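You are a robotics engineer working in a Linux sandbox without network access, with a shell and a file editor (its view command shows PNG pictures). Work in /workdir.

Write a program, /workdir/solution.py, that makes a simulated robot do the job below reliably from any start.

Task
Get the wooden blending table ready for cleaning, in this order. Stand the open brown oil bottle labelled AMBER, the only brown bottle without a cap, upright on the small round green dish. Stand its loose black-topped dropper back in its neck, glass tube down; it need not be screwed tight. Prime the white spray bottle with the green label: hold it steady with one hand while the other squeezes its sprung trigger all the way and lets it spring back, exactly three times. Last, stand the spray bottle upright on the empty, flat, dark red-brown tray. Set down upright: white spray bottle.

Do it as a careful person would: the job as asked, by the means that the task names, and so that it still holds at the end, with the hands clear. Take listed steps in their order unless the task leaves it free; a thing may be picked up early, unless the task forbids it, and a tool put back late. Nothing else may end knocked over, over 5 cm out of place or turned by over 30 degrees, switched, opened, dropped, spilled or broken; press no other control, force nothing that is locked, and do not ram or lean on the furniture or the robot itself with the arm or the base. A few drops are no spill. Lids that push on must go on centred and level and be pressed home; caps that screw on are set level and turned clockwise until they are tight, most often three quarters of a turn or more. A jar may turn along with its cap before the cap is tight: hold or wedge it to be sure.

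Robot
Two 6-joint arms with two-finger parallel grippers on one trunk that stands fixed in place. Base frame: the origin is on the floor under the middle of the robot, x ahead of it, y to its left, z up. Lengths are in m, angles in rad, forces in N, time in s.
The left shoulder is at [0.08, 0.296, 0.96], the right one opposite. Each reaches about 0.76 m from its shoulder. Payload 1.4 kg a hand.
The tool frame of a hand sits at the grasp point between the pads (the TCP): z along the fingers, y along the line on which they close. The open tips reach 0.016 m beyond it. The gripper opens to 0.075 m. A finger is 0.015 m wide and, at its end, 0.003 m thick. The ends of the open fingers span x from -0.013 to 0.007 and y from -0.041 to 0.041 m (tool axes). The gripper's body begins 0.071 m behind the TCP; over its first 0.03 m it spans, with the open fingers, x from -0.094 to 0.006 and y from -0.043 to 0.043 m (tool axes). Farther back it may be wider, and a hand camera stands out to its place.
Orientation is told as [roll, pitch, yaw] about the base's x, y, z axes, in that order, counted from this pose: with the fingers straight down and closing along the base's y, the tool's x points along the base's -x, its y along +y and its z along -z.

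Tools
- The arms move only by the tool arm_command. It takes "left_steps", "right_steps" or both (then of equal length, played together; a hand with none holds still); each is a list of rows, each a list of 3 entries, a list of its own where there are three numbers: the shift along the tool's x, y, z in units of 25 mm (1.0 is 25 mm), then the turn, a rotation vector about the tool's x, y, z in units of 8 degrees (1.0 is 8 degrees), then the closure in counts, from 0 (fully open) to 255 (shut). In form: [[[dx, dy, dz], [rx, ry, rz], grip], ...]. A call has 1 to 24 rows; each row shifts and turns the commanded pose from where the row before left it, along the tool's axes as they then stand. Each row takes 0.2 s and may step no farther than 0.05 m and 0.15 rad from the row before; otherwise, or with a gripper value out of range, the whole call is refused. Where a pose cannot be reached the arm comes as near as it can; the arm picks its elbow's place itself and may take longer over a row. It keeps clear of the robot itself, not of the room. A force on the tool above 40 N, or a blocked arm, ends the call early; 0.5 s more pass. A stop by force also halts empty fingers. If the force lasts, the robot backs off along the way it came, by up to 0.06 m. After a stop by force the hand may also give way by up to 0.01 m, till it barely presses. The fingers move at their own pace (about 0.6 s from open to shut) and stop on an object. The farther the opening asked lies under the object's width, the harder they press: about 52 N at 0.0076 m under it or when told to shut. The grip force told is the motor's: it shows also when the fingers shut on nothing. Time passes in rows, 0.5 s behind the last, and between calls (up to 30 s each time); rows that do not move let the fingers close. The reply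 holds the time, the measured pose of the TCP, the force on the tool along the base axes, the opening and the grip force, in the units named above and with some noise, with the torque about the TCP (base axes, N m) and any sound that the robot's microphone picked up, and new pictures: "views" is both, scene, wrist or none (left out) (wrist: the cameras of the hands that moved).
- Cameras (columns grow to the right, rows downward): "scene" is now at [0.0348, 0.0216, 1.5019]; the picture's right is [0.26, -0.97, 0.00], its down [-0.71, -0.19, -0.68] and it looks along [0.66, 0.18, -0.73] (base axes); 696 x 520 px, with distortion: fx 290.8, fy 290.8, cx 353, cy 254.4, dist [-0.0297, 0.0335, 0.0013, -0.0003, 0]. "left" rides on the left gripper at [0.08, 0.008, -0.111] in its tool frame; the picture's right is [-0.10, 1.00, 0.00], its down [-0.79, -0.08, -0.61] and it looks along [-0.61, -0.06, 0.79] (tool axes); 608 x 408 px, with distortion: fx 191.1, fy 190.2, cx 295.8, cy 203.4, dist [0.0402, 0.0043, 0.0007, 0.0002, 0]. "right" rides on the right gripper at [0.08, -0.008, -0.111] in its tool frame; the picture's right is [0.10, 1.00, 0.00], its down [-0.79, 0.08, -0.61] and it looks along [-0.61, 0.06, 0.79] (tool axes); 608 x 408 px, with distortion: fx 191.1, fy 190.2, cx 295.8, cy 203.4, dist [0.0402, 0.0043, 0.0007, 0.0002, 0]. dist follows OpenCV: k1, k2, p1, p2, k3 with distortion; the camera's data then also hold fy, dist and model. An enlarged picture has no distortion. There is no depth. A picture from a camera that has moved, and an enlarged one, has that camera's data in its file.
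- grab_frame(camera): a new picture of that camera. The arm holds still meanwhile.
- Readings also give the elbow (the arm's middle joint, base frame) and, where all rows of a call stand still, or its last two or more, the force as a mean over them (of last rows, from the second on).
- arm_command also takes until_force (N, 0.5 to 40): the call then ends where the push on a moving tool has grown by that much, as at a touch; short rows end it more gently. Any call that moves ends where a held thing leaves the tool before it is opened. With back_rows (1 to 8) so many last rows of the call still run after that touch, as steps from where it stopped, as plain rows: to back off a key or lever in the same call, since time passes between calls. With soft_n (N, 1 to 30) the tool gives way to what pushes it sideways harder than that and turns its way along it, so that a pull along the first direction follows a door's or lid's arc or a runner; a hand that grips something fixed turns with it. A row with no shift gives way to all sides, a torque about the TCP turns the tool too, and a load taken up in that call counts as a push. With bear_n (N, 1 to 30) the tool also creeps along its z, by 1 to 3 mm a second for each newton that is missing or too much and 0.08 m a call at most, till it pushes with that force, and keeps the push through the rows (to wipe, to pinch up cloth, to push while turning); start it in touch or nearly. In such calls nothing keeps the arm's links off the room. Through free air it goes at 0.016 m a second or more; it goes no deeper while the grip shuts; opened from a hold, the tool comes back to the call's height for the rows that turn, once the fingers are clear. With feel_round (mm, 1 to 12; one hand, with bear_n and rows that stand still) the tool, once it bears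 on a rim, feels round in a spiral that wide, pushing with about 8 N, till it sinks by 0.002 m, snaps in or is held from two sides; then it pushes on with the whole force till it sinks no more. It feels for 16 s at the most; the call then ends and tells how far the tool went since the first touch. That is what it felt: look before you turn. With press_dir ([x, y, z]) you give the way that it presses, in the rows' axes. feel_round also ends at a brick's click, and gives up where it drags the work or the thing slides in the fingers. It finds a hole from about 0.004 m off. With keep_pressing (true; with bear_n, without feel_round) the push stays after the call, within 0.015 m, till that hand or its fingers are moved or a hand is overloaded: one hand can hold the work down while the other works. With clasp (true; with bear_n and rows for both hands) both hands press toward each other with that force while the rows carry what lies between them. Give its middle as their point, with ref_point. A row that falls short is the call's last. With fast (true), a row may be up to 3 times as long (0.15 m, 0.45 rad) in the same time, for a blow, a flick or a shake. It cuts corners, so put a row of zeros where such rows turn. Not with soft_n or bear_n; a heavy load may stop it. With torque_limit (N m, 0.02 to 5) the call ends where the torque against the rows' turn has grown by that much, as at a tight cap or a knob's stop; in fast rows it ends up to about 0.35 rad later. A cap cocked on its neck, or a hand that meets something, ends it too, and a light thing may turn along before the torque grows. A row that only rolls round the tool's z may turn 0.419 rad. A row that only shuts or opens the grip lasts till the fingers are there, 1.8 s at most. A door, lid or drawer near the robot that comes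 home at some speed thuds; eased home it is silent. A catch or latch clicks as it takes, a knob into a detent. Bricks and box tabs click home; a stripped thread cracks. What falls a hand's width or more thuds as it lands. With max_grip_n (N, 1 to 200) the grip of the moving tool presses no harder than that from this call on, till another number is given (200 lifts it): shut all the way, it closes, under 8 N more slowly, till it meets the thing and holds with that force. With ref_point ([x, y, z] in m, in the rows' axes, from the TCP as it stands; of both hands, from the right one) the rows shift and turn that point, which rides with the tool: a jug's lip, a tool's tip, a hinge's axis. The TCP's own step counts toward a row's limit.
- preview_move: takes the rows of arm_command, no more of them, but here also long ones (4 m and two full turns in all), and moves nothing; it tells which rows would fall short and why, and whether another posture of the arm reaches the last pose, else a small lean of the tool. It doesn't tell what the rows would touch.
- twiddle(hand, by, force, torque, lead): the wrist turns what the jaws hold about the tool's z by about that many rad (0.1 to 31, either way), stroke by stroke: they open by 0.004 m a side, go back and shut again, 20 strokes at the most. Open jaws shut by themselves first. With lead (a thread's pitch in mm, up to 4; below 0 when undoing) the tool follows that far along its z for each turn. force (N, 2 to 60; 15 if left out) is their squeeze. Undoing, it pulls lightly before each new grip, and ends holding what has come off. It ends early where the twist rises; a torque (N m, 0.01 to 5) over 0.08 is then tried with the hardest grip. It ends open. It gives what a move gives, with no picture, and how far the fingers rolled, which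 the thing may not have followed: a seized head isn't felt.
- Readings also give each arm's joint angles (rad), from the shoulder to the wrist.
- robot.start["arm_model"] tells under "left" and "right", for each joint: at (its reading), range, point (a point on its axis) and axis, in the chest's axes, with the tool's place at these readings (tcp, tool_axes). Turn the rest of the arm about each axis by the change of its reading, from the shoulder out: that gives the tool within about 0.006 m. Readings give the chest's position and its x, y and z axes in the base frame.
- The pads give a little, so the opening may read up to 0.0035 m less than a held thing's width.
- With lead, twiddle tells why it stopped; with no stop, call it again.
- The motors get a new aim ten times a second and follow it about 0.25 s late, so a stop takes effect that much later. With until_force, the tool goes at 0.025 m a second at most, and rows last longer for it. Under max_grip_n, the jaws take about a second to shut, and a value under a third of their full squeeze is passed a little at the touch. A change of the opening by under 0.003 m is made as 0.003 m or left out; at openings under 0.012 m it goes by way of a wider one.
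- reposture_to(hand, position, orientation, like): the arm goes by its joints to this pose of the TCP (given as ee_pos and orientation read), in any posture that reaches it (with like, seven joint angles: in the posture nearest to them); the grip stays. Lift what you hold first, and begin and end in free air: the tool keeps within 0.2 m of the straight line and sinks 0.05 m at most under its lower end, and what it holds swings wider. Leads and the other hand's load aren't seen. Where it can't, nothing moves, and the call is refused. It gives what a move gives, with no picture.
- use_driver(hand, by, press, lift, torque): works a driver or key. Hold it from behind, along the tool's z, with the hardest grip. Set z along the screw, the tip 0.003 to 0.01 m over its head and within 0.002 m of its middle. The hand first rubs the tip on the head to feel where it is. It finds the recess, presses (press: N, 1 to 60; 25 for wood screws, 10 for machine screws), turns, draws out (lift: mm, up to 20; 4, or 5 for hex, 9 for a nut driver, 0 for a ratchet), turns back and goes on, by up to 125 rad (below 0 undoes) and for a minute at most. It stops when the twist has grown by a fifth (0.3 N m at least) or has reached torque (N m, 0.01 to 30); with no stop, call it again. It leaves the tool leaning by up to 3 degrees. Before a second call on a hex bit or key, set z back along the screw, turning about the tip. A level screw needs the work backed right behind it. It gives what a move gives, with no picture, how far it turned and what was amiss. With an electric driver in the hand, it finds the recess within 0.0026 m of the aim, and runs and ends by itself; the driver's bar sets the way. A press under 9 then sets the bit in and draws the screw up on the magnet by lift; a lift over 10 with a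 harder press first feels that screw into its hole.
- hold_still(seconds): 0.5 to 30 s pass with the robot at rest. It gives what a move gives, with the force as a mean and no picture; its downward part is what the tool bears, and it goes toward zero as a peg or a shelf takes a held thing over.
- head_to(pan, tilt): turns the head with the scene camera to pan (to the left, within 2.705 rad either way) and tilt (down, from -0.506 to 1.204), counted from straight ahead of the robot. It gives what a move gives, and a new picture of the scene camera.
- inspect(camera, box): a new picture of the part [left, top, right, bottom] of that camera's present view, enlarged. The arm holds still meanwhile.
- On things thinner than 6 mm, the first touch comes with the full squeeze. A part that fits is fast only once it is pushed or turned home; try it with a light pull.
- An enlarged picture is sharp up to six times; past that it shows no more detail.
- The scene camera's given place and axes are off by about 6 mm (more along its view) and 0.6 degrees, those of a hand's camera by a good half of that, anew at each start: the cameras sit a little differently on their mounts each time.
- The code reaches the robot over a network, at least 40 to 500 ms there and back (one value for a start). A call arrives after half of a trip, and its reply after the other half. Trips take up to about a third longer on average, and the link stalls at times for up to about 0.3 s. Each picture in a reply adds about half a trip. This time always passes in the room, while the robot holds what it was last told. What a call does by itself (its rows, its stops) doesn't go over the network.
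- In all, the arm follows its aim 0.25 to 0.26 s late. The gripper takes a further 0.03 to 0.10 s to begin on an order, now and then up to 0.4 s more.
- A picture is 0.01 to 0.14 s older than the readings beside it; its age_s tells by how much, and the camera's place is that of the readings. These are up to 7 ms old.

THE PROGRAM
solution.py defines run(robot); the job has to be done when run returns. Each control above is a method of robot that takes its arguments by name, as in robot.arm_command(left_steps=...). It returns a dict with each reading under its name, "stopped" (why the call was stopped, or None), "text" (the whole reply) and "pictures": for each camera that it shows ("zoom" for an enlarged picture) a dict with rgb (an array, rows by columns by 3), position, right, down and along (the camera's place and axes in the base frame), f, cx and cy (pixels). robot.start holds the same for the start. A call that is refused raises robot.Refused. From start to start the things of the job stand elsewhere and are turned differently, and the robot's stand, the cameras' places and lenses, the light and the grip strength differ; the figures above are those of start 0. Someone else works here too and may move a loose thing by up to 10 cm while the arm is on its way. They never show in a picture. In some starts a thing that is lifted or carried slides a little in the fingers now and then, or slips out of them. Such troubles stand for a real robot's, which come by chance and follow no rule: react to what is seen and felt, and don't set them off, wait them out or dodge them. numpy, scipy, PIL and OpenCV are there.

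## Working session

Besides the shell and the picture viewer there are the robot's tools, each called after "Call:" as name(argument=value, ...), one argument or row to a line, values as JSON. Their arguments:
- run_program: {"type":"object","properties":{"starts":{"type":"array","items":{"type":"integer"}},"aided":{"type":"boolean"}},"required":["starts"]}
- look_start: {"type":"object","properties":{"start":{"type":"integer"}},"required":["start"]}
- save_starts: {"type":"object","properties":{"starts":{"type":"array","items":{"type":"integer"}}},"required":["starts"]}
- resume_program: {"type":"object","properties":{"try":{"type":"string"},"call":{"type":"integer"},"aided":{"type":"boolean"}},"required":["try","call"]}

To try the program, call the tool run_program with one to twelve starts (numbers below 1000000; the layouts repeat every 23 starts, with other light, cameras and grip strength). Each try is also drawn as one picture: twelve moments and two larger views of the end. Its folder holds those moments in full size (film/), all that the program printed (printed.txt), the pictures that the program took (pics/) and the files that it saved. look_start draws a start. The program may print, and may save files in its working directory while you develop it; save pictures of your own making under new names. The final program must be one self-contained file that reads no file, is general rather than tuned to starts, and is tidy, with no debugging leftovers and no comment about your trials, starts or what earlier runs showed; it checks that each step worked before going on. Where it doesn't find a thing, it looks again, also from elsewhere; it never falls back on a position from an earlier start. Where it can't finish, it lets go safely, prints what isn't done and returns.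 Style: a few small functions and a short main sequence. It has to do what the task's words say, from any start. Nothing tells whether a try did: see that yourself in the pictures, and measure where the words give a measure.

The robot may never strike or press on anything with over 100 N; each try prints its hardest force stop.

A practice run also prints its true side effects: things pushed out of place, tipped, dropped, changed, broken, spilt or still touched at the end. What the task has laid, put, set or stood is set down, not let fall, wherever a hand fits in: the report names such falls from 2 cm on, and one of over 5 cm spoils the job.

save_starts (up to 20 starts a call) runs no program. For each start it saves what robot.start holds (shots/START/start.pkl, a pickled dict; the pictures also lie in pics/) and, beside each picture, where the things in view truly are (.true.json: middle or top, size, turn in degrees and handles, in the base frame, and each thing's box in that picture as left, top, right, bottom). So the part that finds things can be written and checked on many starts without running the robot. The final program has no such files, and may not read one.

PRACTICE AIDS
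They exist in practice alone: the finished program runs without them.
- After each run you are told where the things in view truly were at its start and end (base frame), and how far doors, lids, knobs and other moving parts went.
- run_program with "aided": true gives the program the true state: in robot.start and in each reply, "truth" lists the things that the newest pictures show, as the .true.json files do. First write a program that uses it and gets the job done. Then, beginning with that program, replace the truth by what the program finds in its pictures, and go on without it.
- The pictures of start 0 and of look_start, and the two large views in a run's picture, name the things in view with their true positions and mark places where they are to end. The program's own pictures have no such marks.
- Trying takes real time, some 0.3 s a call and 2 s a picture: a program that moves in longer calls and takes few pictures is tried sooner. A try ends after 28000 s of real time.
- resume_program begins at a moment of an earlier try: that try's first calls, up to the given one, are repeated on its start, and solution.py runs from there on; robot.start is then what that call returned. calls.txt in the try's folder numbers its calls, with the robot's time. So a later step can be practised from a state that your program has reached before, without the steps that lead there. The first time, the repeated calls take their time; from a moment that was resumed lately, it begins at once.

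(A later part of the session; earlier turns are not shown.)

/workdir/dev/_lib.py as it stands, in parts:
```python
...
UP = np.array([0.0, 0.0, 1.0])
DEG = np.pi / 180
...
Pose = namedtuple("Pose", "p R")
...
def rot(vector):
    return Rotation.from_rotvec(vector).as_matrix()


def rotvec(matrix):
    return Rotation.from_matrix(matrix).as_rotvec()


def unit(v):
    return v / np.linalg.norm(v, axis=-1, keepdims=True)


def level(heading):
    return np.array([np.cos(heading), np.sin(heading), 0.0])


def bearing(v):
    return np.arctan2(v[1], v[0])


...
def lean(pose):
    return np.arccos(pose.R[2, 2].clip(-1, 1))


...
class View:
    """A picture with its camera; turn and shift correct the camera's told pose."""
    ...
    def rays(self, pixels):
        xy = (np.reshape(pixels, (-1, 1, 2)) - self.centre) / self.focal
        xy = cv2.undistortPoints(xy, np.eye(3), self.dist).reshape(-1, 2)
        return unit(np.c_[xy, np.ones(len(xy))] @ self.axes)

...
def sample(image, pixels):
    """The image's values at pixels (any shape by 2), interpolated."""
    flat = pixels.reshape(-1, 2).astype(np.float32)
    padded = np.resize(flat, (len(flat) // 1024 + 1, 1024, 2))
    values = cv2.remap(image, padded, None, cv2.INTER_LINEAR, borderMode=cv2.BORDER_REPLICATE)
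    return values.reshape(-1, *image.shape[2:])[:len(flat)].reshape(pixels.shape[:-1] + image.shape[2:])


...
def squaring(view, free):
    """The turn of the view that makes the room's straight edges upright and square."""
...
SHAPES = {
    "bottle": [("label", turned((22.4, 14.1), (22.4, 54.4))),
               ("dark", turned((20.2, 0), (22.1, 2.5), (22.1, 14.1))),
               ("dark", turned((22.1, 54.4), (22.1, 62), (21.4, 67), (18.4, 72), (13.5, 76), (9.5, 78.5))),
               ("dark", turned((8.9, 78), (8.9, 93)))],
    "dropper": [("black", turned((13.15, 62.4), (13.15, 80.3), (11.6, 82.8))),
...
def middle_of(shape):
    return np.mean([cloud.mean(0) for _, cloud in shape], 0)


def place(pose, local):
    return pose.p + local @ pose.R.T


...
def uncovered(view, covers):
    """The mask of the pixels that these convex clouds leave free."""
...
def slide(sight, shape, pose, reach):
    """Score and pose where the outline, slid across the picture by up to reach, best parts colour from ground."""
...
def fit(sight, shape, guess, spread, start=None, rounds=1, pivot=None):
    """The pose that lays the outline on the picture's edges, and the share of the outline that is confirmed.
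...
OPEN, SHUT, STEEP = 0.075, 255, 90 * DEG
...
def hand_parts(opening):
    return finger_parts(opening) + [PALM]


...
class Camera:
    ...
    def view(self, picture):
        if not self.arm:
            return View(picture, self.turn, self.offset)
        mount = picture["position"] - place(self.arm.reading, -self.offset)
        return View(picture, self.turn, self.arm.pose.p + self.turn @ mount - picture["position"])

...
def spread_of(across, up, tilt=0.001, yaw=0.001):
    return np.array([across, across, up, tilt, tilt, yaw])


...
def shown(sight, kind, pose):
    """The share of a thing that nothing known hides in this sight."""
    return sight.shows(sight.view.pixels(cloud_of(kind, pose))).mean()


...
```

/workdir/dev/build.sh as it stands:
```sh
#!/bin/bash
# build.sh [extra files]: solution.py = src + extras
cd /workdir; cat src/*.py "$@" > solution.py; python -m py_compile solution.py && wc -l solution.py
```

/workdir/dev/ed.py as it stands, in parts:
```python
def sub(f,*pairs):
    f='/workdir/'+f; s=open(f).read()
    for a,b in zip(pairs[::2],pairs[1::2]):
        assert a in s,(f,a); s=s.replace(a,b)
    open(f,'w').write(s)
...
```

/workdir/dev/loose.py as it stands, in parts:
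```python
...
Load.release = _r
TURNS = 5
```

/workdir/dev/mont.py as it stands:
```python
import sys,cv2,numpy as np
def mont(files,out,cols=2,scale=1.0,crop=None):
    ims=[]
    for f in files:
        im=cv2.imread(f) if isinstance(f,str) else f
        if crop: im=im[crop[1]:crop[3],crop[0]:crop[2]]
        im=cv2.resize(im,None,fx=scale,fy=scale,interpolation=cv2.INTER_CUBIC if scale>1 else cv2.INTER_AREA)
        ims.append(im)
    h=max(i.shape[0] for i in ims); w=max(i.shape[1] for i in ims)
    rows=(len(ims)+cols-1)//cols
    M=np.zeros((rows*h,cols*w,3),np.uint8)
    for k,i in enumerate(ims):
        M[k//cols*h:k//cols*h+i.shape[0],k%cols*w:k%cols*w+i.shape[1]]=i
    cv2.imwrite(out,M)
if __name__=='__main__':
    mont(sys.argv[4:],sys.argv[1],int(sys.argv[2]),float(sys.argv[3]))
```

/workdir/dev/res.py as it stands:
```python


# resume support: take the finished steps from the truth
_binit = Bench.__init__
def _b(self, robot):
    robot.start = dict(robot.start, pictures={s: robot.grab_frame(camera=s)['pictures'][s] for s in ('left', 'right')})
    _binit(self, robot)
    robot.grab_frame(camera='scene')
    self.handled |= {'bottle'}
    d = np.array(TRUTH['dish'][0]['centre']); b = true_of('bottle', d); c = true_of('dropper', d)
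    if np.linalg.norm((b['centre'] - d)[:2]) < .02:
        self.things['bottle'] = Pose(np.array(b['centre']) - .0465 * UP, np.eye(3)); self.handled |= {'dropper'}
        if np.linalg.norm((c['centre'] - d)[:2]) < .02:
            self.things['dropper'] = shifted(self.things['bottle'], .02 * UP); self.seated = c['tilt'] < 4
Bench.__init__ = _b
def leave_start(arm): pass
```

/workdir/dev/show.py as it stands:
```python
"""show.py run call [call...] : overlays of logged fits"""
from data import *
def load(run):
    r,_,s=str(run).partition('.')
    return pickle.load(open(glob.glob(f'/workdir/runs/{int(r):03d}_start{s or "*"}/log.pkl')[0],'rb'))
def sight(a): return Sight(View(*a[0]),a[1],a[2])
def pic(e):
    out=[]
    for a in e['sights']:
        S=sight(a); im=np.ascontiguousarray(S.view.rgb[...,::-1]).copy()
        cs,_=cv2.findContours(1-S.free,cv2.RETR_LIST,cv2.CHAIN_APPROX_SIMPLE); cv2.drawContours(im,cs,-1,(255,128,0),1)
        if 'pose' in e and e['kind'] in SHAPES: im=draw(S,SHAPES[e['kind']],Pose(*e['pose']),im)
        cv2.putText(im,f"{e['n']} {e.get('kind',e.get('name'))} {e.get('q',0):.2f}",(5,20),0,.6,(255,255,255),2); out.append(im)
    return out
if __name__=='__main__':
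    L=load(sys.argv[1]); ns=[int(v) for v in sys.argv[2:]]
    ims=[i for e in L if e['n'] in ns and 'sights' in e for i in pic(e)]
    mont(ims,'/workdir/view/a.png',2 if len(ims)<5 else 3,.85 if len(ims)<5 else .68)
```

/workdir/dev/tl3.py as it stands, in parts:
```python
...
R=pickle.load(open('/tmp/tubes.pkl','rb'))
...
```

View /workdir/view/a.png

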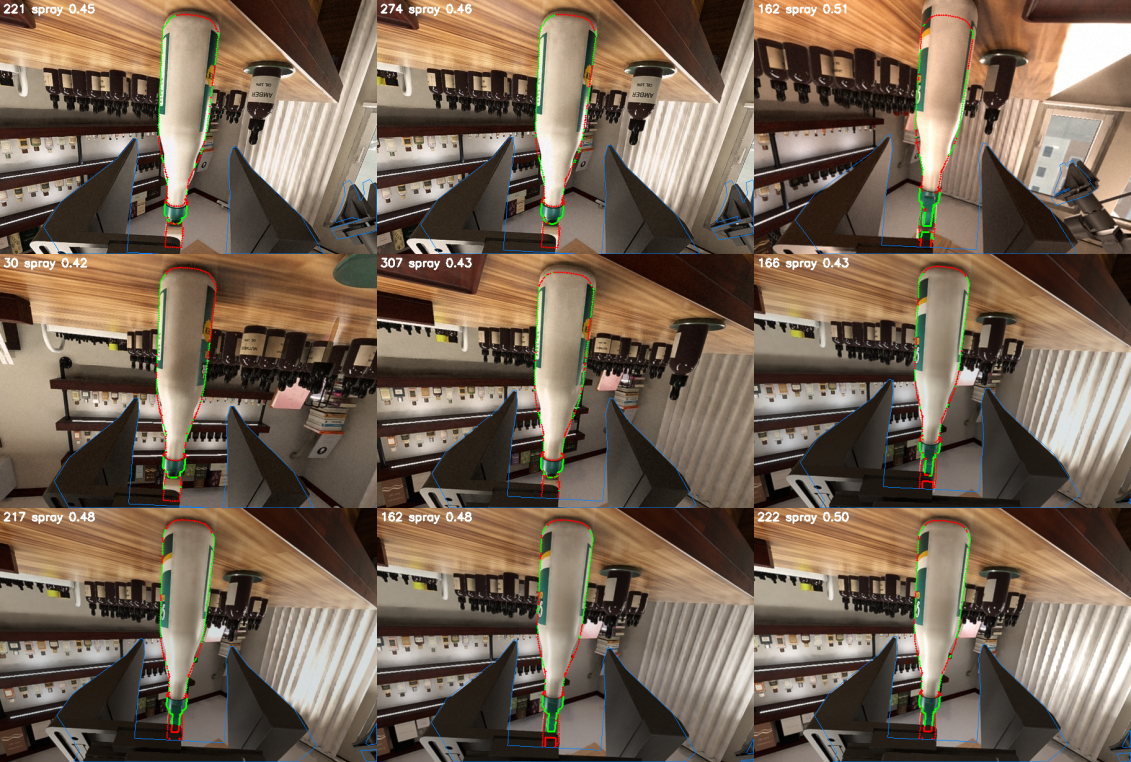

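```bash
cd /workdir/dev; cat > ft3.py <<'E'
from show import *
for a in sys.argv[1:]:
    r,ns=a.split(':'); L=load(r)
    for n in ns.split(','):
        e=[e for e in L if e['n']==int(n) and e['what']=='locate'][-1]
        S=sight(e['sights'][0]); guess=Pose(*e['guess']); shape=SHAPES['spray']; reach=.032
        ray=unit(place(guess,middle_of(shape))-S.view.position); print(r,n,'logged',((e['pose'][0]-guess.p)*1000).round(),round(e['q'],2))
        for d in np.linspace(-reach,reach,7):
            sc,st=slide(S,shape,Pose(guess.p+d*ray,guess.R),reach)
            P,q=fit(S,shape,guess,spread_of(reach,.015),st); P3,q3=fit(S,shape,guess,spread_of(reach,.015,.03),st,rounds=2)
            print(f'   d{d*1000:4.0f} slide {sc:.2f}',((st.p-guess.p)*1000).round(),'->',((P.p-guess.p)*1000).round(),f'q{q:.2f} s{slide(S,shape,P,.002)[0]:.2f} shown {shown(S,"spray",P):.2f}','| tilt',((P3.p-guess.p)*1000).round(),f'q{q3:.2f} {lean(P3)/DEG:.1f}')
E
python ft3.py 65.7006:26,166,244 44.5011:162
```

```text
65.7006 26 logged [ 40. -16.   6.] 0.6
   d -32 slide 0.42 [ -7.  22. -37.] -> [24. -3. -9.] q0.69 s0.46 shown 1.00 | tilt [ 28. -13.  -7.] q0.75 2.1
   d -21 slide 0.41 [ -0.  16. -30.] -> [ 32. -10.  -2.] q0.72 s0.45 shown 1.00 | tilt [ 30. -15.  -4.] q0.75 2.0
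   d -11 slide 0.43 [  9.  12. -24.] -> [30. -8. -4.] q0.71 s0.44 shown 1.00 | tilt [ 30. -15.  -4.] q0.75 1.9
   d   0 slide 0.54 [ 16.   6. -20.] -> [ 35. -12.   1.] q0.73 s0.46 shown 1.00 | tilt [ 31. -16.  -2.] q0.76 1.9
   d  11 slide 0.61 [ 22.  -0. -12.] -> [ 35. -12.   1.] q0.72 s0.46 shown 1.00 | tilt [ 31. -16.  -3.] q0.76 1.9
   d  21 slide 0.59 [29. -6. -7.] -> [ 35. -13.   1.] q0.72 s0.46 shown 1.00 | tilt [ 31. -16.  -3.] q0.75 1.9
   d  32 slide 0.53 [ 35. -12.   1.] -> [ 40. -16.   6.] q0.73 s0.46 shown 1.00 | tilt [ 31. -16.  -2.] q0.76 1.9
65.7006 166 logged [ 18. -17.   5.] 0.41
   d -32 slide 0.40 [-20.  17. -24.] -> [  0.  -1. -12.] q0.47 s0.28 shown 1.00 | tilt [ -1.  -9. -12.] q0.63 2.4
   d -21 slide 0.37 [-11.  10. -22.] -> [  1.  -2. -11.] q0.46 s0.29 shown 1.00 | tilt [ -1.  -9. -12.] q0.63 2.4
   d -11 slide 0.38 [ -6.   5. -11.] -> [  0.  -1. -12.] q0.47 s0.28 shown 1.00 | tilt [ -1.  -9. -12.] q0.63 2.4
   d   0 slide 0.37 [ 2. -1. -9.] -> [  0.  -2. -11.] q0.47 s0.28 shown 1.00 | tilt [ -1.  -9. -12.] q0.64 2.4
   d  11 slide 0.36 [10. -7. -4.] -> [ 17. -16.   3.] q0.47 s0.34 shown 1.00 | tilt [  4. -14.  -7.] q0.57 2.5
   d  21 slide 0.37 [ 16. -13.   4.] -> [ 18. -17.   5.] q0.48 s0.34 shown 1.00 | tilt [  7. -16.  -4.] q0.56 2.4
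   d  32 slide 0.36 [ 23. -19.  11.] -> [ 24. -22.   9.] q0.46 s0.33 shown 1.00 | tilt [ 11. -19.  -1.] q0.53 2.2
65.7006 244 logged [-18.  15. -34.] 0.37
   d -32 slide 0.35 [-17.  16. -33.] -> [-20.  16. -36.] q0.42 s0.32 shown 0.95 | tilt [-17.  -6. -27.] q0.62 3.8
   d -21 slide 0.34 [-10.  10. -28.] -> [-18.  15. -34.] q0.42 s0.32 shown 0.95 | tilt [-16.  -6. -26.] q0.61 3.8
   d -11 slide 0.32 [ -3.   4. -20.] -> [  3.  -3. -15.] q0.42 s0.25 shown 1.00 | tilt [-12. -10. -20.] q0.58 3.7
   d   0 slide 0.31 [  4.  -2. -15.] -> [  6.  -7. -12.] q0.44 s0.25 shown 1.00 | tilt [-11. -10. -19.] q0.58 3.7
   d  11 slide 0.29 [ 11.  -8. -11.] -> [ 14. -14.  -4.] q0.39 s0.23 shown 1.00 | tilt [-10. -11. -18.] q0.57 3.7
   d  21 slide 0.27 [ 15. -17.  -3.] -> [ 25. -26.   7.] q0.37 s0.24 shown 1.00 | tilt [ -7. -13. -15.] q0.55 3.6
   d  32 slide 0.27 [ 22. -23.   2.] -> [ 30. -30.  11.] q0.37 s0.24 shown 1.00 | tilt [ -7. -14. -14.] q0.54 3.6
44.5011 162 logged [-3.  0.  1.] 0.51
   d -32 slide 0.43 [-13. -23. -22.] -> [-6. -6. -5.] q0.62 s0.36 shown 1.00 | tilt [-3. -1. -8.] q0.63 2.3
   d -21 slide 0.44 [-10. -15. -14.] -> [-6. -6. -5.] q0.62 s0.36 shown 1.00 | tilt [-3. -1. -8.] q0.63 2.3
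   d -11 slide 0.46 [-7. -7. -5.] -> [-6. -6. -5.] q0.62 s0.36 shown 1.00 | tilt [-4. -1. -8.] q0.63 2.3
   d   0 slide 0.46 [-4.  1.  3.] -> [-4. -2. -1.] q0.63 s0.37 shown 1.00 | tilt [-3. -1. -7.] q0.64 2.3
   d  11 slide 0.44 [-0.  8. 11.] -> [-2.  1.  2.] q0.65 s0.38 shown 1.00 | tilt [-2.  1. -5.] q0.64 2.2
   d  21 slide 0.39 [ 4. 17. 16.] -> [-2.  2.  3.] q0.64 s0.37 shown 1.00 | tilt [-2.  1. -4.] q0.64 2.1
   d  32 slide 0.34 [ 7. 24. 24.] -> [-1.  5.  6.] q0.63 s0.38 shown 1.00 | tilt [-2.  2. -3.] q0.65 1.9
```

```bash
cd /workdir; sed -n 1,58p src/65_bench.py; grep -n "def " src/20_view.py; sed -n '/^def room_turn/,/^def /p;/^def square/,/^def /p' src/20_view.py
```

```text
# ---------------------------------------------------------------- cameras and what they have shown

WOOD = (190, 135, 86)
SEAT = {"dish": 0.004, "bottle": 0.020, "tray": 0.004}  # from a target's foot up to the foot of what it bears
LEANING = 4.5 * DEG
BALL = turned((700, -700), (1000, 0), (700, 700))[::4]
FOUND = dict.fromkeys(SHAPES, 0.5) | {"bottle": 0.42, "dish": 0.6, "tray": 0.55}  # the least quality of a fit
HIDDEN_BY = dict.fromkeys(SHAPES, ["spray"]) | {"spray": [], "bottle": ["spray", "dropper"], "dish": ["spray", "bottle"]}


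class Camera:
    """The scene camera, or the camera of an arm, whose pose it corrects."""

    def __init__(self, robot, arms, arm=None):
        self.robot, self.arms, self.arm = robot, arms, arm
        self.name = arm.side if arm else "scene"
        self.woods, self.offset = [], np.zeros(3)
        if arm:
            self.find_mount(View(robot.start["pictures"][self.name]))

    def find_mount(self, view):
        """Measure by the open fingers in its picture how far the camera sits from its told place."""
        hand = self.arm.reading
        sight = Sight(view, np.array((wood_colour(view) or [WOOD])[0]), [place(hand, PALM)])
        fingers = [("steel", part) for part in finger_parts(self.arm.width, np.sign(self.arm.base[1]))]
        seen, quality = fit(sight, fingers, hand, spread_of(0.006, 0.006), rounds=2)
        if quality > 0.35:
            self.offset = (hand.p - seen.p) @ hand.R

    def look(self, picture=None):
        """Take a picture and square it with the room."""
        self.picture = picture or self.robot.grab_frame(camera=self.name)["pictures"][self.name]
        told = View(self.picture)
        self.woods += wood_colour(told)
        hands = [place(self.arm.reading, part - self.offset) for part in hand_parts(self.arm.width)] if self.arm else []
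        self.turn = squaring(told, uncovered(told, hands))
        if self.arm:
            self.arm.turn = self.arm.reading.R.T @ self.turn @ self.arm.reading.R
        return self.sight(self.picture)

    def view(self, picture):
        if not self.arm:
            return View(picture, self.turn, self.offset)
        mount = picture["position"] - place(self.arm.reading, -self.offset)
        return View(picture, self.turn, self.arm.pose.p + self.turn @ mount - picture["position"])

    def sight(self, picture, covers=()):
        own = [place(arm.pose, part) for arm in self.arms for part in hand_parts(arm.width)]
        if not self.arm:
            own += [ball[:3] + ball[3] * BALL for arm in self.arms for ball in arm.balls if ball[3] > 0.01]
        return Sight(self.view(picture), np.median(self.woods or [WOOD], 0), own + list(covers))

    def zoom(self, points, margin, covers=()):
        """An enlarged sight of these points and a margin round them."""
        view = self.view(self.picture)
        pixels = view.pixels(np.vstack([points + margin * side * axis for axis in view.axes[:2] for side in (1, -1)]))
8:    def __init__(self, picture, turn=np.eye(3), shift=np.zeros(3)):
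17:    def pixels(self, points):
26:    def rays(self, pixels):
31:    def depth(self, points):
34:    def shows(self, pixels):
38:def sample(image, pixels):
46:def ramp(values, zero, one):
50:def table_grid(step):
55:def wood_colour(view):
63:def colour_maps(view, wood):
86:def squaring(view, free):
95:    def slants(x):
```

```bash
cd /workdir; sed -n 84,125p src/20_view.py; cd dev; cat > ft4.py <<'E'
"""tilt left over in wrist looks at the spray (error of squaring)"""
from show import *
import os
from multiprocessing import Pool
def one(d):
    L=pickle.load(open(d+'/log.pkl','rb')); out=[]
    for e in L:
        if e['what']=='locate' and e['kind']=='spray' and e['k'].get('up',0)>.001:
            S=sight(e['sights'][0]); P=Pose(*e['pose']); V=S.view; g=Pose(*e['guess'])
            Q,q=fit(S,SHAPES['spray'],g,spread_of(e['reach'],.015,.04),P,rounds=2); q0=fit(S,SHAPES['spray'],g,spread_of(e['reach'],.015),P)[1]
            a=level(bearing(P.p-V.position)); up=Q.R[:,2]
            out.append((os.path.basename(d),e['n'],np.degrees(np.arcsin(V.axes[2][2])),V.position[2]-P.p[2],up@np.cross(UP,a)/DEG,up@a/DEG,q0,q))
    return out
if __name__=='__main__':
    ds=[d for r in eval(sys.argv[1]) for d in sorted(glob.glob(f'/workdir/runs/{r:03d}_start*')) if os.path.exists(d+'/log.pkl')]
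    with Pool(2) as p: R=sum(p.map(one,ds),[])
    A=np.array([r[2:] for r in R])
    for name,m in (('body',A[:,0]<23),('other',A[:,0]>=23)):
        print(name,m.sum(),'roll pct',np.percentile(abs(A[m,2]),[50,90,98,100]).round(1),'pitch',np.percentile(A[m,3],[2,10,50,90,98]).round(1))
    print([(r[0],r[1],round(r[4],1),round(r[6],2),round(r[7],2)) for r in R if abs(r[4])>1.6])
E
timeout 500 python ft4.py '[44,46,47,38,64,65]'
```

```text
def squaring(view, free):
    """The turn of the view that makes the room's straight edges upright and square."""
    grey = (255 * (cv2.cvtColor(view.rgb, cv2.COLOR_RGB2GRAY) / 255) ** 0.7).astype(np.uint8)
    ends = cv2.createLineSegmentDetector().detect(grey)[0].reshape(-1, 2, 2)
    length = np.linalg.norm(ends[:, 0] - ends[:, 1], axis=1)
    keep = (length > 12) & (sample(free, ends.mean(1)) > 0)
    a, b = view.rays(ends[keep, 0]), view.rays(ends[keep, 1])
    middle, normal, weight = unit(a + b), unit(np.cross(a, b)), np.sqrt(length[keep].clip(None, 80) / 20)

    def slants(x):
        return normal @ rot(x).T / np.sqrt((1 - (middle @ rot(x).T) ** 2).clip(0.05)) / DEG

    x = np.zeros(3)
    for scale in (5, 3, 2, 1.3, 1, 0.7):
        nearest = np.arange(len(normal)), np.abs(slants(x)).argmin(1)
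        trust = weight / (1 + (slants(x)[nearest] / scale) ** 2)
        x = least_squares(lambda x: np.r_[trust * slants(x)[nearest], x / (4 * DEG)], x).x
    return rot(x)
body 180 roll pct [0.2 0.5 1.5 3.7] pitch [-3.2 -2.5 -0.9  0.4  1.4]
other 154 roll pct [0.2 0.6 1.  1.6] pitch [-3.  -1.7  0.3  1.2  1.6]
[('065_start7006', 166, np.float64(2.0), 0.48, 0.56), ('065_start7006', 244, np.float64(3.7), 0.41, 0.62)]
```

```bash
cd /workdir; ls runs/065_start7006/pics | head -12; ls runs/065_start7006/pics | wc -l; cat runs/065_start7006/pics/$(ls runs/065_start7006/pics | grep left | grep json | tail -1); sed -n 1,24p src/20_view.py
```

```text
295_left.json
295_left.png
296_right.json
296_right.png
297_scene.json
297_scene.png
298_scene.json
298_scene.png
299_zoom.json
299_zoom.png
300_zoom.json
300_zoom.png
224
{"position": [0.2575, 0.2797, 0.9711], "right": [0.6888, 0.7187, 0.0951], "down": [-0.2596, 0.1221, 0.958], "along": [0.6769, -0.6844, 0.2707], "f": 191.1, "cx": 295.8, "cy": 203.4, "fy": 190.2, "dist": [0.0402, 0.0043, 0.0007, 0.0002, 0], "model": "radial", "age_s": 0.029}

# ---------------------------------------------------------------- pictures

class View:
    """A picture with its camera; turn and shift correct the camera's told pose."""

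    def __init__(self, picture, turn=np.eye(3), shift=np.zeros(3)):
        self.rgb = picture["rgb"]
        self.size = np.array(self.rgb.shape[1::-1])
        self.position = picture["position"] + shift
        self.axes = np.array([picture[k] for k in ("right", "down", "along")]) @ turn.T
        self.focal = np.array([picture["f"], picture.get("fy", picture["f"])])
        self.centre = np.array([picture["cx"], picture["cy"]])
        self.dist = np.array(picture.get("dist", np.zeros(5)), float)

    def pixels(self, points):
        local = (points - self.position) @ self.axes.T
        xy = local[..., :2] / np.maximum(local[..., 2:], 1e-3)
        r2 = np.minimum((xy * xy).sum(-1, keepdims=True), 5)
        k1, k2, p1, p2, _ = self.dist
        swirl = np.array([p2, p1])
        xy = xy * (1 + k1 * r2 + k2 * r2 * r2 + 2 * (xy @ swirl)[..., None]) + swirl * r2
        return self.centre + self.focal * xy
```

```bash
cd /workdir/dev; cat > sq.py <<'E'
"""does squaring fall into a wrong minimum? multi-start on saved wrist pictures"""
from data import *
import json, os, time
from multiprocessing import Pool
def cam_hand(P,side):
    s=1 if side=='left' else -1
    A=np.array([[-.10*s,1,0],[-.79,-.08*s,-.61],[-.61,-.06*s,.79]]); W=np.array([P[k] for k in('right','down','along')])
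    U,_,Vt=np.linalg.svd(W.T@A); R=U@Vt
    return Pose(np.array(P['position'])-R@[.08,.008*s,-.111],R)
def solve(view,free,starts,scales=(5,3,2,1.3,1,.7)):
    grey=(255*(cv2.cvtColor(view.rgb,cv2.COLOR_RGB2GRAY)/255)**.7).astype(np.uint8)
    ends=cv2.createLineSegmentDetector().detect(grey)[0].reshape(-1,2,2)
    length=np.linalg.norm(ends[:,0]-ends[:,1],axis=1); keep=(length>12)&(sample(free,ends.mean(1))>0)
    a,b=view.rays(ends[keep,0]),view.rays(ends[keep,1])
    middle,normal,weight=unit(a+b),unit(np.cross(a,b)),np.sqrt(length[keep].clip(None,80)/20)
    def slants(x): return normal@rot(x).T/np.sqrt((1-(middle@rot(x).T)**2).clip(.05))/DEG
    out=[]
    for k,x in enumerate(starts):
        for scale in (scales if k==0 else scales[2:]):
            nearest=np.arange(len(normal)),np.abs(slants(x)).argmin(1)
            trust=weight/(1+(slants(x)[nearest]/scale)**2)
            x=least_squares(lambda x:np.r_[trust*slants(x)[nearest],x/(4*DEG)],x).x
        out.append(((weight**2/(1+(np.abs(slants(x)).min(1)/.7)**2)).sum(),x))
    return out
ST=np.vstack([np.zeros((1,3)),np.eye(3)*4*DEG,-np.eye(3)*4*DEG])
def one(f):
    P=json.load(open(f)); P={k:np.array(v) if isinstance(v,list) else v for k,v in P.items()}
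    P['rgb']=cv2.imread(f[:-4]+'png')[...,::-1].copy(); side='left' if 'left' in f else 'right'
    V=View(P); H=cam_hand(P,side); free=uncovered(V,[place(H,p) for w in (OPEN,.04) for p in hand_parts(w)])
    o=solve(V,free,ST); b=max(o,key=lambda v:v[0])
    return f.split('/')[-3]+'/'+os.path.basename(f)[:-5],o[0][0],b[0],np.linalg.norm(b[1]-o[0][1])/DEG,(o[0][1]/DEG).round(1),(b[1]/DEG).round(1)
if __name__=='__main__':
    fs=[f for g in sys.argv[1:] for f in sorted(glob.glob(f'/workdir/runs/{g}/pics/*.json')) if f.endswith(('left.json','right.json'))]
    t=time.time()
    with Pool(2) as p: R=p.map(one,fs)
    d=np.array([r[3] for r in R]); print(len(R),'differ >.5/1/2:',(d>.5).sum(),(d>1).sum(),(d>2).sum(),time.time()-t)
    for r in R:
        if r[3]>1: print(r[0],round(r[1]),round(r[2]),round(r[3],1),r[4],r[5])
E
timeout 560 python sq.py '065_*' '048_*' | head -60
```

```text
518 differ >.5/1/2: 45 26 11 16.741815328598022
065_start7006/319_left 194 227 1.8 [-2.5 -3.1 -0.2] [-2.3 -4.9 -0.4]
065_start7006/374_left 192 222 1.7 [-2.2 -3.6 -0.4] [-1.9 -5.2 -0.5]
065_start7006/413_left 180 223 1.7 [-2.  -3.5 -0.6] [-1.8 -5.1 -0.5]
065_start7006/462_left 173 223 3.0 [-1.8 -2.5 -0.4] [-1.6 -5.5 -0.5]
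065_start7006/466_left 194 235 1.4 [-1.7 -3.9 -0.3] [-1.6 -5.3 -0.3]
065_start7006/515_left 174 209 1.5 [-1.5 -3.3 -0.3] [-1.4 -4.8 -0.4]
065_start7006/541_left 162 214 5.1 [-1.2 -0.6 -0.4] [-1.1 -5.7 -0.4]
048_start7003/000_left 126 128 1.5 [-0.5 -1.4 -1. ] [-0.3 -2.8 -0.7]
048_start7006/029_left 229 254 1.3 [-1.4 -4.  -0.2] [-1.3 -5.3 -0.3]
048_start7006/108_left 195 225 2.7 [-0.7 -2.6  0.2] [-0.6 -5.3  0.1]
048_start7006/120_left 182 199 1.1 [-1.1 -4.1  0. ] [-0.9 -5.2 -0.1]
048_start7006/130_left 172 189 1.0 [-1.  -4.1 -0.2] [-0.9 -5.1 -0.3]
048_start7006/149_left 187 230 2.7 [-1.2 -2.9 -0.2] [-1.  -5.6 -0.3]
048_start7006/169_left 169 217 3.3 [-1.1 -2.6 -0.1] [-0.9 -5.9 -0.3]
048_start7006/251_left 177 209 2.3 [-2.5 -2.8 -0.5] [-2.2 -5.1 -0.6]
048_start7006/392_left 180 181 1.5 [-2.6 -3.1 -0.2] [-2.3 -4.6 -0.2]
048_start7006/417_left 178 191 1.2 [-2.6 -3.4 -0.4] [-2.3 -4.7 -0.3]
048_start7006/450_left 156 164 2.2 [-2.6 -2.6 -0.3] [-2.1 -4.8 -0.4]
048_start7006/524_left 232 250 1.0 [-0.6 -4.2 -0.4] [-0.6 -5.2 -0.4]
048_start7006/555_left 163 178 1.8 [-2.6 -2.6 -0.4] [-2.3 -4.4 -0.4]
048_start7006/589_left 173 178 2.2 [-2.7 -2.6 -0.4] [-2.3 -4.7 -0.3]
048_start7006/622_left 176 182 1.6 [-2.5 -3.2 -0.2] [-2.1 -4.7 -0.1]
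048_start7006/659_left 178 182 2.2 [-2.6 -2.2 -0.4] [-2.3 -4.4 -0.4]
048_start7006/692_left 171 182 2.5 [-2.7 -2.  -0.3] [-2.4 -4.5 -0.4]
048_start7008/115_left 152 155 1.3 [ 2.8 -1.5  1. ] [ 3.5 -1.  -0. ]
048_start7011/000_right 153 157 3.5 [ 0.6  0.9 -0.4] [ 0.7  4.4 -0.3]
```

```bash
cd /workdir; cd dev; cat > sq2.py <<'E'
from sq import *
def two(f):
    P=json.load(open(f)); P={k:np.array(v) if isinstance(v,list) else v for k,v in P.items()}
    P['rgb']=cv2.imread(f[:-4]+'png')[...,::-1].copy(); side='left' if 'left.json' in f else 'right' if 'right.json' in f else 'scene'
    V=View(P); H=cam_hand(P,side); free=uncovered(V,[place(H,p) for w in (OPEN,.04) for p in hand_parts(w)] if side!='scene' else [])
    return f.split('/')[-3],int(os.path.basename(f).split('_')[0]),side,H.R,H.p,solve(V,free,ST)
if __name__=='__main__':
    fs=[f for g in sys.argv[1:] for f in sorted(glob.glob(f'/workdir/runs/{g}/pics/*.json')) if f.endswith(('left.json','right.json')) or f.endswith('0_scene.json')]
    with Pool(2) as p: R=p.map(two,fs,20)
    pickle.dump(R,open('/tmp/sq.pkl','wb')); print(len(R))
E
timeout 575 python sq2.py '065_*' '048_*' '046_*' '044_*' '039_*' '038_*' '032_*' '031_*'
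cat > sq3.py <<'E'
import pickle,numpy as np
from collections import defaultdict
R=pickle.load(open('/tmp/sq.pkl','rb')); G=defaultdict(list); DEG=np.pi/180
for r in R: G[r[0],r[2]].append(r)
sc=[np.linalg.norm(max(r[5],key=lambda v:v[0])[1]-r[5][0][1])/DEG for r in R if r[2]=='scene']; print('scene',len(sc),np.percentile(sc,[50,99,100]).round(2))
rows=[]
for (run,side),A in G.items():
    if side=='scene': continue
    A.sort(key=lambda r:r[1])
    best=np.array([max(r[5],key=lambda v:v[0])[1]@r[3] for r in A])/DEG; old=np.array([r[5][0][1]@r[3] for r in A])/DEG
    for i,r in enumerate(A):
        nb=[j for j in range(max(0,i-3),min(len(A),i+4)) if j!=i]
        if len(nb)<3 or r[1]==0: continue
        m=np.median(np.r_[best[nb],old[nb]],0)
        rows.append((run,r[1],side,np.linalg.norm(best[i]-old[i]),np.linalg.norm(old[i]-m),np.linalg.norm(best[i]-m),max(v[0] for v in r[5])/r[5][0][0],old[i].round(1),best[i].round(1),m.round(1)))
D=[r for r in rows if r[3]>1]
print(len(rows),'differ>1:',len(D),'new nearer',sum(r[5]<r[4] for r in D))
from collections import Counter; print(Counter(r[0] for r in D))
for r in D:
    if r[5]>r[4]: print(r[0],r[1],r[2],f'gain {r[6]:.2f}',r[7],r[8],r[9])
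E
python sq3.py
```

```text
3988
scene 146 [0.   0.   0.86]
3667 differ>1: 93 new nearer 72
Counter({'048_start7006': 16, '032_start65': 9, '065_start7006': 7, '046_start5018': 6, '044_start5010': 6, '044_start5007': 4, '044_start5000': 3, '044_start5001': 3, '038_start351536': 3, '038_start680072': 3, '038_start926474': 3, '032_start60': 3, '046_start5021': 2, '044_start5002': 2, '044_start5005': 2, '038_start433670': 2, '032_start64': 2, '031_start53': 2, '048_start7008': 1, '046_start5013': 1, '046_start5016': 1, '044_start5008': 1, '039_start1973': 1, '039_start2273': 1, '039_start773': 1, '038_start515804': 1, '038_start762206': 1, '038_start844340': 1, '032_start62': 1, '031_start45': 1, '031_start50': 1, '031_start54': 1, '031_start56': 1})
048_start7006 29 left gain 1.11 [ 0.6 -4.2 -0.4] [ 0.5 -5.5 -0.2] [ 0.6 -4.8 -0.4]
048_start7006 417 left gain 1.07 [ 0.2 -4.3 -0.4] [-0.6 -5.2  0.1] [ 0.4 -5.1 -0.3]
048_start7006 622 left gain 1.03 [ 0.2 -4.  -0.5] [-0.9 -5.   0.1] [ 0.5 -5.1 -0.3]
048_start7008 115 left gain 1.02 [-2.5 -0.   2.2] [-1.9  0.7  3.1] [-2.2 -1.   3. ]
046_start5013 316 left gain 1.05 [-0.   0.3  0.1] [-1.3 -0.1 -0.1] [-0.3  0.3 -0. ]
046_start5016 94 left gain 1.01 [ 0.5 -2.3 -0.7] [ 0.1 -3.  -0.1] [ 0.4 -2.7 -0.8]
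046_start5021 262 left gain 1.00 [-1.5  0.5 -1.6] [-2.5  0.2 -1.6] [-1.9  0.3 -1.4]
044_start5002 266 left gain 1.03 [ 0.4 -0.9  1.5] [ 0.2 -2.3  3. ] [ 0.1 -1.5  2. ]
044_start5005 232 left gain 1.13 [ 0.2 -4.1  0.4] [ 0.2 -4.9  1.4] [ 0.  -4.9  0.6]
044_start5010 202 right gain 1.08 [-1.8  4.2  2.1] [-1.6  4.5  3.1] [-1.5  4.3  2.1]
044_start5010 206 right gain 1.38 [-0.3  2.6  1.2] [-1.5  4.5  3.1] [-1.5  4.6  0.1]
039_start1973 52 left gain 1.05 [0.7 1.8 2.7] [0.7 3.6 2.3] [0.8 2.7 2.6]
039_start2273 232 right gain 1.19 [-1.9  3.   2.5] [-1.6  3.6  3.7] [-1.6  4.1 -0.6]
038_start515804 215 left gain 1.02 [ 0.6 -0.2 -1.5] [ 0.9  0.6 -2.4] [ 0.3 -0.3 -1.2]
038_start844340 211 left gain 1.01 [-2.2  2.5  1.9] [-3.1  2.   1.5] [-2.7  2.3  2. ]
032_start62 172 left gain 1.12 [-2.1 -0.3  3.5] [-2.4 -2.6  4.5] [-2.3 -0.7  4.6]
032_start64 270 left gain 1.09 [ 0.8  2.9 -0.2] [2.6 2.7 1.1] [0.7 2.6 0.3]
032_start64 275 left gain 1.17 [0.6 3.2 0. ] [2.7 2.8 1.2] [0.6 2.8 0.2]
031_start45 223 left gain 1.01 [-0.7 -0.9  0.2] [-1.2 -2.4  1. ] [-0.8 -1.   0.2]
031_start53 291 left gain 1.07 [-1.3 -0.1 -1.4] [-2.8 -0.3 -2. ] [-2.  -0.3 -1.7]
031_start56 203 left gain 1.01 [-1.7  2.6  2.2] [-3.3  2.2  1.1] [-2.2  2.3  1.9]
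```

```bash
cd /workdir/dev; cat > sq4.py <<'E'
from sq import *
def segs(f):
    P=json.load(open(f)); P={k:np.array(v) if isinstance(v,list) else v for k,v in P.items()}
    P['rgb']=cv2.imread(f[:-4]+'png')[...,::-1].copy(); side='left' if 'left.json' in f else 'right'
    view=View(P); H=cam_hand(P,side); free=uncovered(view,[place(H,p) for w in (OPEN,.04) for p in hand_parts(w)])
    grey=(255*(cv2.cvtColor(view.rgb,cv2.COLOR_RGB2GRAY)/255)**.7).astype(np.uint8)
    ends=cv2.createLineSegmentDetector().detect(grey)[0].reshape(-1,2,2)
    length=np.linalg.norm(ends[:,0]-ends[:,1],axis=1); keep=(length>12)&(sample(free,ends.mean(1))>0)
    a,b=view.rays(ends[keep,0]),view.rays(ends[keep,1])
    middle,normal,weight=unit(a+b),unit(np.cross(a,b)),np.sqrt(length[keep].clip(None,80)/20)
    def slants(x): return normal@rot(x).T/np.sqrt((1-(middle@rot(x).T)**2).clip(.05))/DEG
    def refined(x,scales):
        for scale in scales:
            nearest=np.arange(len(normal)),np.abs(slants(x)).argmin(1)
            trust=weight/(1+(slants(x)[nearest]/scale)**2)
            x=least_squares(lambda x:np.r_[trust*slants(x)[nearest],x/(4*DEG)],x).x
        return x
    def ag(x,s): return weight**2@(1/(1+(np.abs(slants(x)).min(1)/s)**2))
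    A=[refined(x,(2,1.3,1,.7,.7)) for x in ST]; B=[refined(x,(.5,.5)) for x in A]
    o=dict(old=refined(np.zeros(3),(5,3,2,1.3,1,.7)),a7=max(A,key=lambda x:ag(x,.7)),a1=max(A,key=lambda x:ag(x,1)),a4=max(A,key=lambda x:ag(x,.4)),b5=max(B,key=lambda x:ag(x,.5)))
    o['long']=refined(o['old'],(.7,)*8)
    return f.split('/')[-3],int(os.path.basename(f).split('_')[0]),side,H.p,{k:v@H.R/DEG for k,v in o.items()},H.R
if __name__=='__main__':
    fs=[f for g in sys.argv[1:] for f in sorted(glob.glob(f'/workdir/runs/{g}/pics/*.json')) if f.endswith(('left.json','right.json'))]
    with Pool(2) as p: R=p.map(segs,fs,20)
    R=[r for r in R if r[1]]; R.sort(key=lambda r:(r[0],r[2],r[1]))
    pairs=[(a,b) for a,b in zip(R,R[1:]) if (a[0],a[2])==(b[0],b[2]) and np.linalg.norm(a[3]-b[3])<.03 and b[1]-a[1]<8]
    for k in R[0][4]:
        d=np.array([np.linalg.norm(a[4][k]-b[4][k]) for a,b in pairs]); print(k,len(d),np.percentile(d,[50,90,97,99,99.7]).round(2),(d>1.5).sum(),(d>2.5).sum())
E
timeout 575 python sq4.py '065_*' '048_*' '046_*' '044_*' '039_*' '038_*' '032_*'
```

```text
old 854 [0.32 0.83 1.18 1.84 2.34] 17 2
a7 854 [0.31 0.84 1.21 1.7  2.53] 13 3
a1 854 [0.31 0.79 1.19 1.64 2.11] 11 1
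a4 854 [0.32 0.85 1.24 2.05 3.51] 17 5
b5 854 [0.32 0.8  1.21 1.7  2.15] 15 2
long 854 [0.31 0.79 1.28 2.18 2.73] 19 4
```

```bash
cd /workdir; python - <<'E'
import sys; sys.path.insert(0,'dev')
from ed import sub
sub('src/20_view.py','''    x = np.zeros(3)
    for scale in (5, 3, 2, 1.3, 1, 0.7):
        nearest = np.arange(len(normal)), np.abs(slants(x)).argmin(1)
        trust = weight / (1 + (slants(x)[nearest] / scale) ** 2)
        x = least_squares(lambda x: np.r_[trust * slants(x)[nearest], x / (4 * DEG)], x).x
    return rot(x)
''','''    def refined(x):
        for scale in (2, 1.3, 1, 0.7, 0.7):
            nearest = np.arange(len(normal)), np.abs(slants(x)).argmin(1)
            trust = weight / (1 + (slants(x)[nearest] / scale) ** 2)
            x = least_squares(lambda x: np.r_[trust * slants(x)[nearest], x / (4 * DEG)], x).x
        return x

    def agreement(x):
        return weight ** 2 @ (1 / (1 + np.abs(slants(x)).min(1) ** 2))

    return rot(max(map(refined, np.vstack([np.zeros(3), np.eye(3), -np.eye(3)]) * 4 * DEG), key=agreement))
''')
E
cd dev; cat > sq5.py <<'E'
from sq import *
import _lib as M
def go(f):
    P=json.load(open(f)); P={k:np.array(v) if isinstance(v,list) else v for k,v in P.items()}
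    P['rgb']=cv2.imread(f[:-4]+'png')[...,::-1].copy(); V=View(P)
    if 'scene' in f:
        free=uncovered(V,[]); return np.linalg.norm(rotvec(squaring(V,free))-solve(V,free,ST[:1])[0][1])/DEG
    H=cam_hand(P,'left'); t=time.time(); r=rotvec(squaring(V,uncovered(V,[place(H,p) for p in hand_parts(OPEN)])))/DEG; return r.round(1),round(time.time()-t,2)
print([go(f'/workdir/runs/065_start7006/pics/{n}_left.json') for n in (319,374,462,541)])
fs=sorted(glob.glob('/workdir/runs/04[468]_*/pics/*_scene.json'))[::3]
with Pool(2) as p: d=np.array(p.map(go,fs))
print(len(d),np.percentile(d,[50,90,99,100]).round(2))
E
python sq5.py
```

```text
[(array([-2.4, -5. , -0.4]), 0.07), (array([-2. , -5.2, -0.6]), 0.06), (array([-1.6, -5.5, -0.5]), 0.07), (array([-1.1, -5.7, -0.4]), 0.06)]
105 [0.05 0.11 0.25 0.53]
```

```bash
cd /workdir; sed -i 's/^TURNS = 5/TURNS = 8/' dev/loose.py; dev/build.sh dev/hook.py dev/res.py dev/loose.py
```

```text
1810 solution.py
```

Call:
resume_program(
  try="048_start7006",
  call=256,
  aided=true,
)

```text
start 7006: the program ran to its end; ended at 599 s after 280 calls; force stops 1, the hardest at 40 N; side effects: none; picture: runs/066_start7006/film.png
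truly, at the start (base frame, m): dropper bottle middle [0.679, 0.155, 0.977], turned 9.0 degrees; card dish middle [0.5, 0.196, 0.935], turned -73.0 degrees; dropper cap middle [0.57, 0.3, 0.985], turned -90.0 degrees; trigger bottle of glass cleaner middle [0.522, 0.052, 1.065], turned -63.0 degrees; spray bottle trigger middle [0.505, 0.085, 1.155], turned to -0.0 degrees (shut 0.0, open 20.0); card tray middle [0.468, -0.155, 0.936], turned -30.0 degrees; dropper bottle middle [0.712, 0.257, 0.977], turned -43.0 degrees; dropper bottle middle [0.718, 0.306, 0.977], turned -133.0 degrees; dropper bottle middle [0.718, 0.359, 0.977], turned 72.0 degrees; dropper bottle middle [0.677, 0.501, 0.977], turned -126.0 degrees; dropper cap middle [0.712, 0.257, 1.004], turned -43.0 degrees; dropper cap middle [0.718, 0.306, 1.004], turned -133.0 degrees; dropper cap middle [0.718, 0.359, 1.004], turned 72.0 degrees; blotter stand middle [0.74, -0.25, 0.95], turned -90.0 degrees; dropper cap middle [0.677, 0.501, 1.004], turned -126.0 degrees
truly, at the end (base frame, m): dropper bottle middle [0.505, 0.188, 0.981], turned 15.0 degrees; card dish middle [0.5, 0.196, 0.935], turned -73.0 degrees; dropper cap middle [0.505, 0.188, 1.01], turned -84.0 degrees; trigger bottle of glass cleaner middle [0.464, -0.154, 1.071], turned -29.0 degrees; spray bottle trigger middle [0.432, -0.136, 1.161], turned to -0.0 degrees (shut 0.0, open 20.0); card tray middle [0.468, -0.155, 0.936], turned -30.0 degrees
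truly, parts that move: spray bottle trigger turns from 0 (shut) to 20 (open) degrees: -0 at the start, -0 to -0 on the way, -0 at the end
the left hand has lost its hold
the left hand has lost its hold
the left hand has lost its hold
the left hand has lost its hold
Done.
```

```bash
cd /workdir; grep -E "TRUE|PLAN|SETBACK|TEXT|shut|HAND" runs/066_start7006/log.txt | grep -vE "TRUE (step|before)" | cut -c1-150
```

```text
#21 t304 PLAN spray -> tray left z0.065 p20 h321->330 [0.449 0.034] [ 0.466 -0.152]
#26 t310 HAND left shift [-23.9   4.5   1.2] turn [ 0.  -5.3  1.3]
#41 t329 shut left 0.0564 40.9 shift [-27.9   5.3   3.5] turn [-0.1 -5.3  1.3]
#54 t343 TRUE lifted [0.447, 0.035, 1.108] tilt 2 hand [0.431 0.049 1.04 ] 20 w 0.0564 lead 94
#55 t344 TEXT None stopped in row 1 (left hand): the force on the tool passed its limit at 40 N (the readings are from after the stop); the commanded 
#58 t346 TRUE slid at 0 N [0.427, 0.048, 1.07] tilt 9 hand [0.425 0.051 1.026] 23 w 0.0554 lead 0
#60 t348 TRUE down [0.431, 0.046, 1.068] tilt 5 hand [0.432 0.047 1.023] 20 w 0.0554 lead -19
#62 t348 SETBACK the left hand has lost its hold
#68 t354 TRUE released [0.427, 0.048, 1.065] tilt 0 hand [0.421 0.075 0.996] 20 w 0.0751 lead -2
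#77 t363 PLAN spray -> tray left z0.065 p20 h323->330 [0.428 0.048] [ 0.466 -0.153]
#82 t370 HAND left shift [-23.1   3.6   5. ] turn [ 0.3 -5.   0.8]
#91 t382 shut left 0.0561 41.1 shift [-24.    3.3   3.2] turn [ 0.2 -5.3  1.1]
#102 t394 TRUE lifted [0.451, 0.046, 1.106] tilt 3 hand [0.438 0.058 1.04 ] 19 w 0.0561 lead 77
#106 t398 TRUE slid at 0 N [0.437, 0.06, 1.071] tilt 11 hand [0.453 0.05  1.091] 10 w 0.0381 lead 27
#107 t400 SETBACK the left hand has lost its hold
#113 t406 TRUE released [0.413, 0.071, 1.065] tilt 0 hand [0.4   0.092 1.   ] 19 w 0.0751 lead -1
#122 t415 PLAN spray -> tray left z0.065 p20 h322->330 [0.415 0.071] [ 0.467 -0.153]
#127 t423 HAND left shift [-22.    3.5   3.2] turn [-0.1 -5.4  1.1]
#134 t433 shut left 0.0561 40.8 shift [-22.5   2.9   2.3] turn [-0.1 -5.5  1.6]
#144 t446 TEXT None stopped in row 4 (left hand): the held thing left the tool; the commanded pose is now the measured one
#144 t446 SETBACK the left hand has lost its hold
#150 t452 TRUE released [0.411, 0.074, 1.065] tilt 0 hand [0.386 0.109 1.001] 20 w 0.0751 lead -3
#159 t461 PLAN spray -> tray left z0.065 p20 h323->330 [0.413 0.074] [ 0.466 -0.153]
#164 t468 HAND left shift [-24.9   4.    3.4] turn [ 0.1 -5.5  0.9]
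#174 t482 shut left 0.0561 40.8 shift [-22.8   1.7   2.2] turn [-0.  -5.4  1.2]
#183 t491 TRUE lifted [0.405, 0.08, 1.069] tilt 6 hand [0.406 0.081 1.034] 14 w 0.0568 lead 45
#187 t494 TRUE slid at 0 N [0.404, 0.08, 1.069] tilt 6 hand [0.408 0.078 1.046] 12 w 0.0547 lead 33
#189 t496 TRUE down [0.405, 0.08, 1.067] tilt 3 hand [0.41  0.078 1.044] 9 w 0.0547 lead 13
#191 t496 SETBACK the left hand has lost its hold
#198 t505 TRUE released [0.403, 0.083, 1.065] tilt 0 hand [0.367 0.137 0.999] 20 w 0.0748 lead -1
#207 t514 PLAN spray -> tray left z0.065 p20 h324->330 [0.405 0.083] [ 0.465 -0.152]
#212 t521 HAND left shift [-24.9   3.    3.8] turn [-0.1 -5.4  0.9]
#221 t534 shut left 0.0561 40.5 shift [-23.4   2.2   1.8] turn [-0.  -5.6  1.3]
#271 t585 TRUE released [0.464, -0.154, 1.071] tilt 0 hand [ 0.441 -0.138  1.001] 20 w 0.0748 lead 6
```

```bash
cd /workdir; dev/build.sh dev/hook.py; python -c "
print([ (l,[s for s in range(5100,5123) if s%23==l][0]) for l in (4,6,9,10,11,13,14,20)], 7006%23)"
```

```text
1757 solution.py
[(4, 5110), (6, 5112), (9, 5115), (10, 5116), (11, 5117), (13, 5119), (14, 5120), (20, 5103)] 14
```

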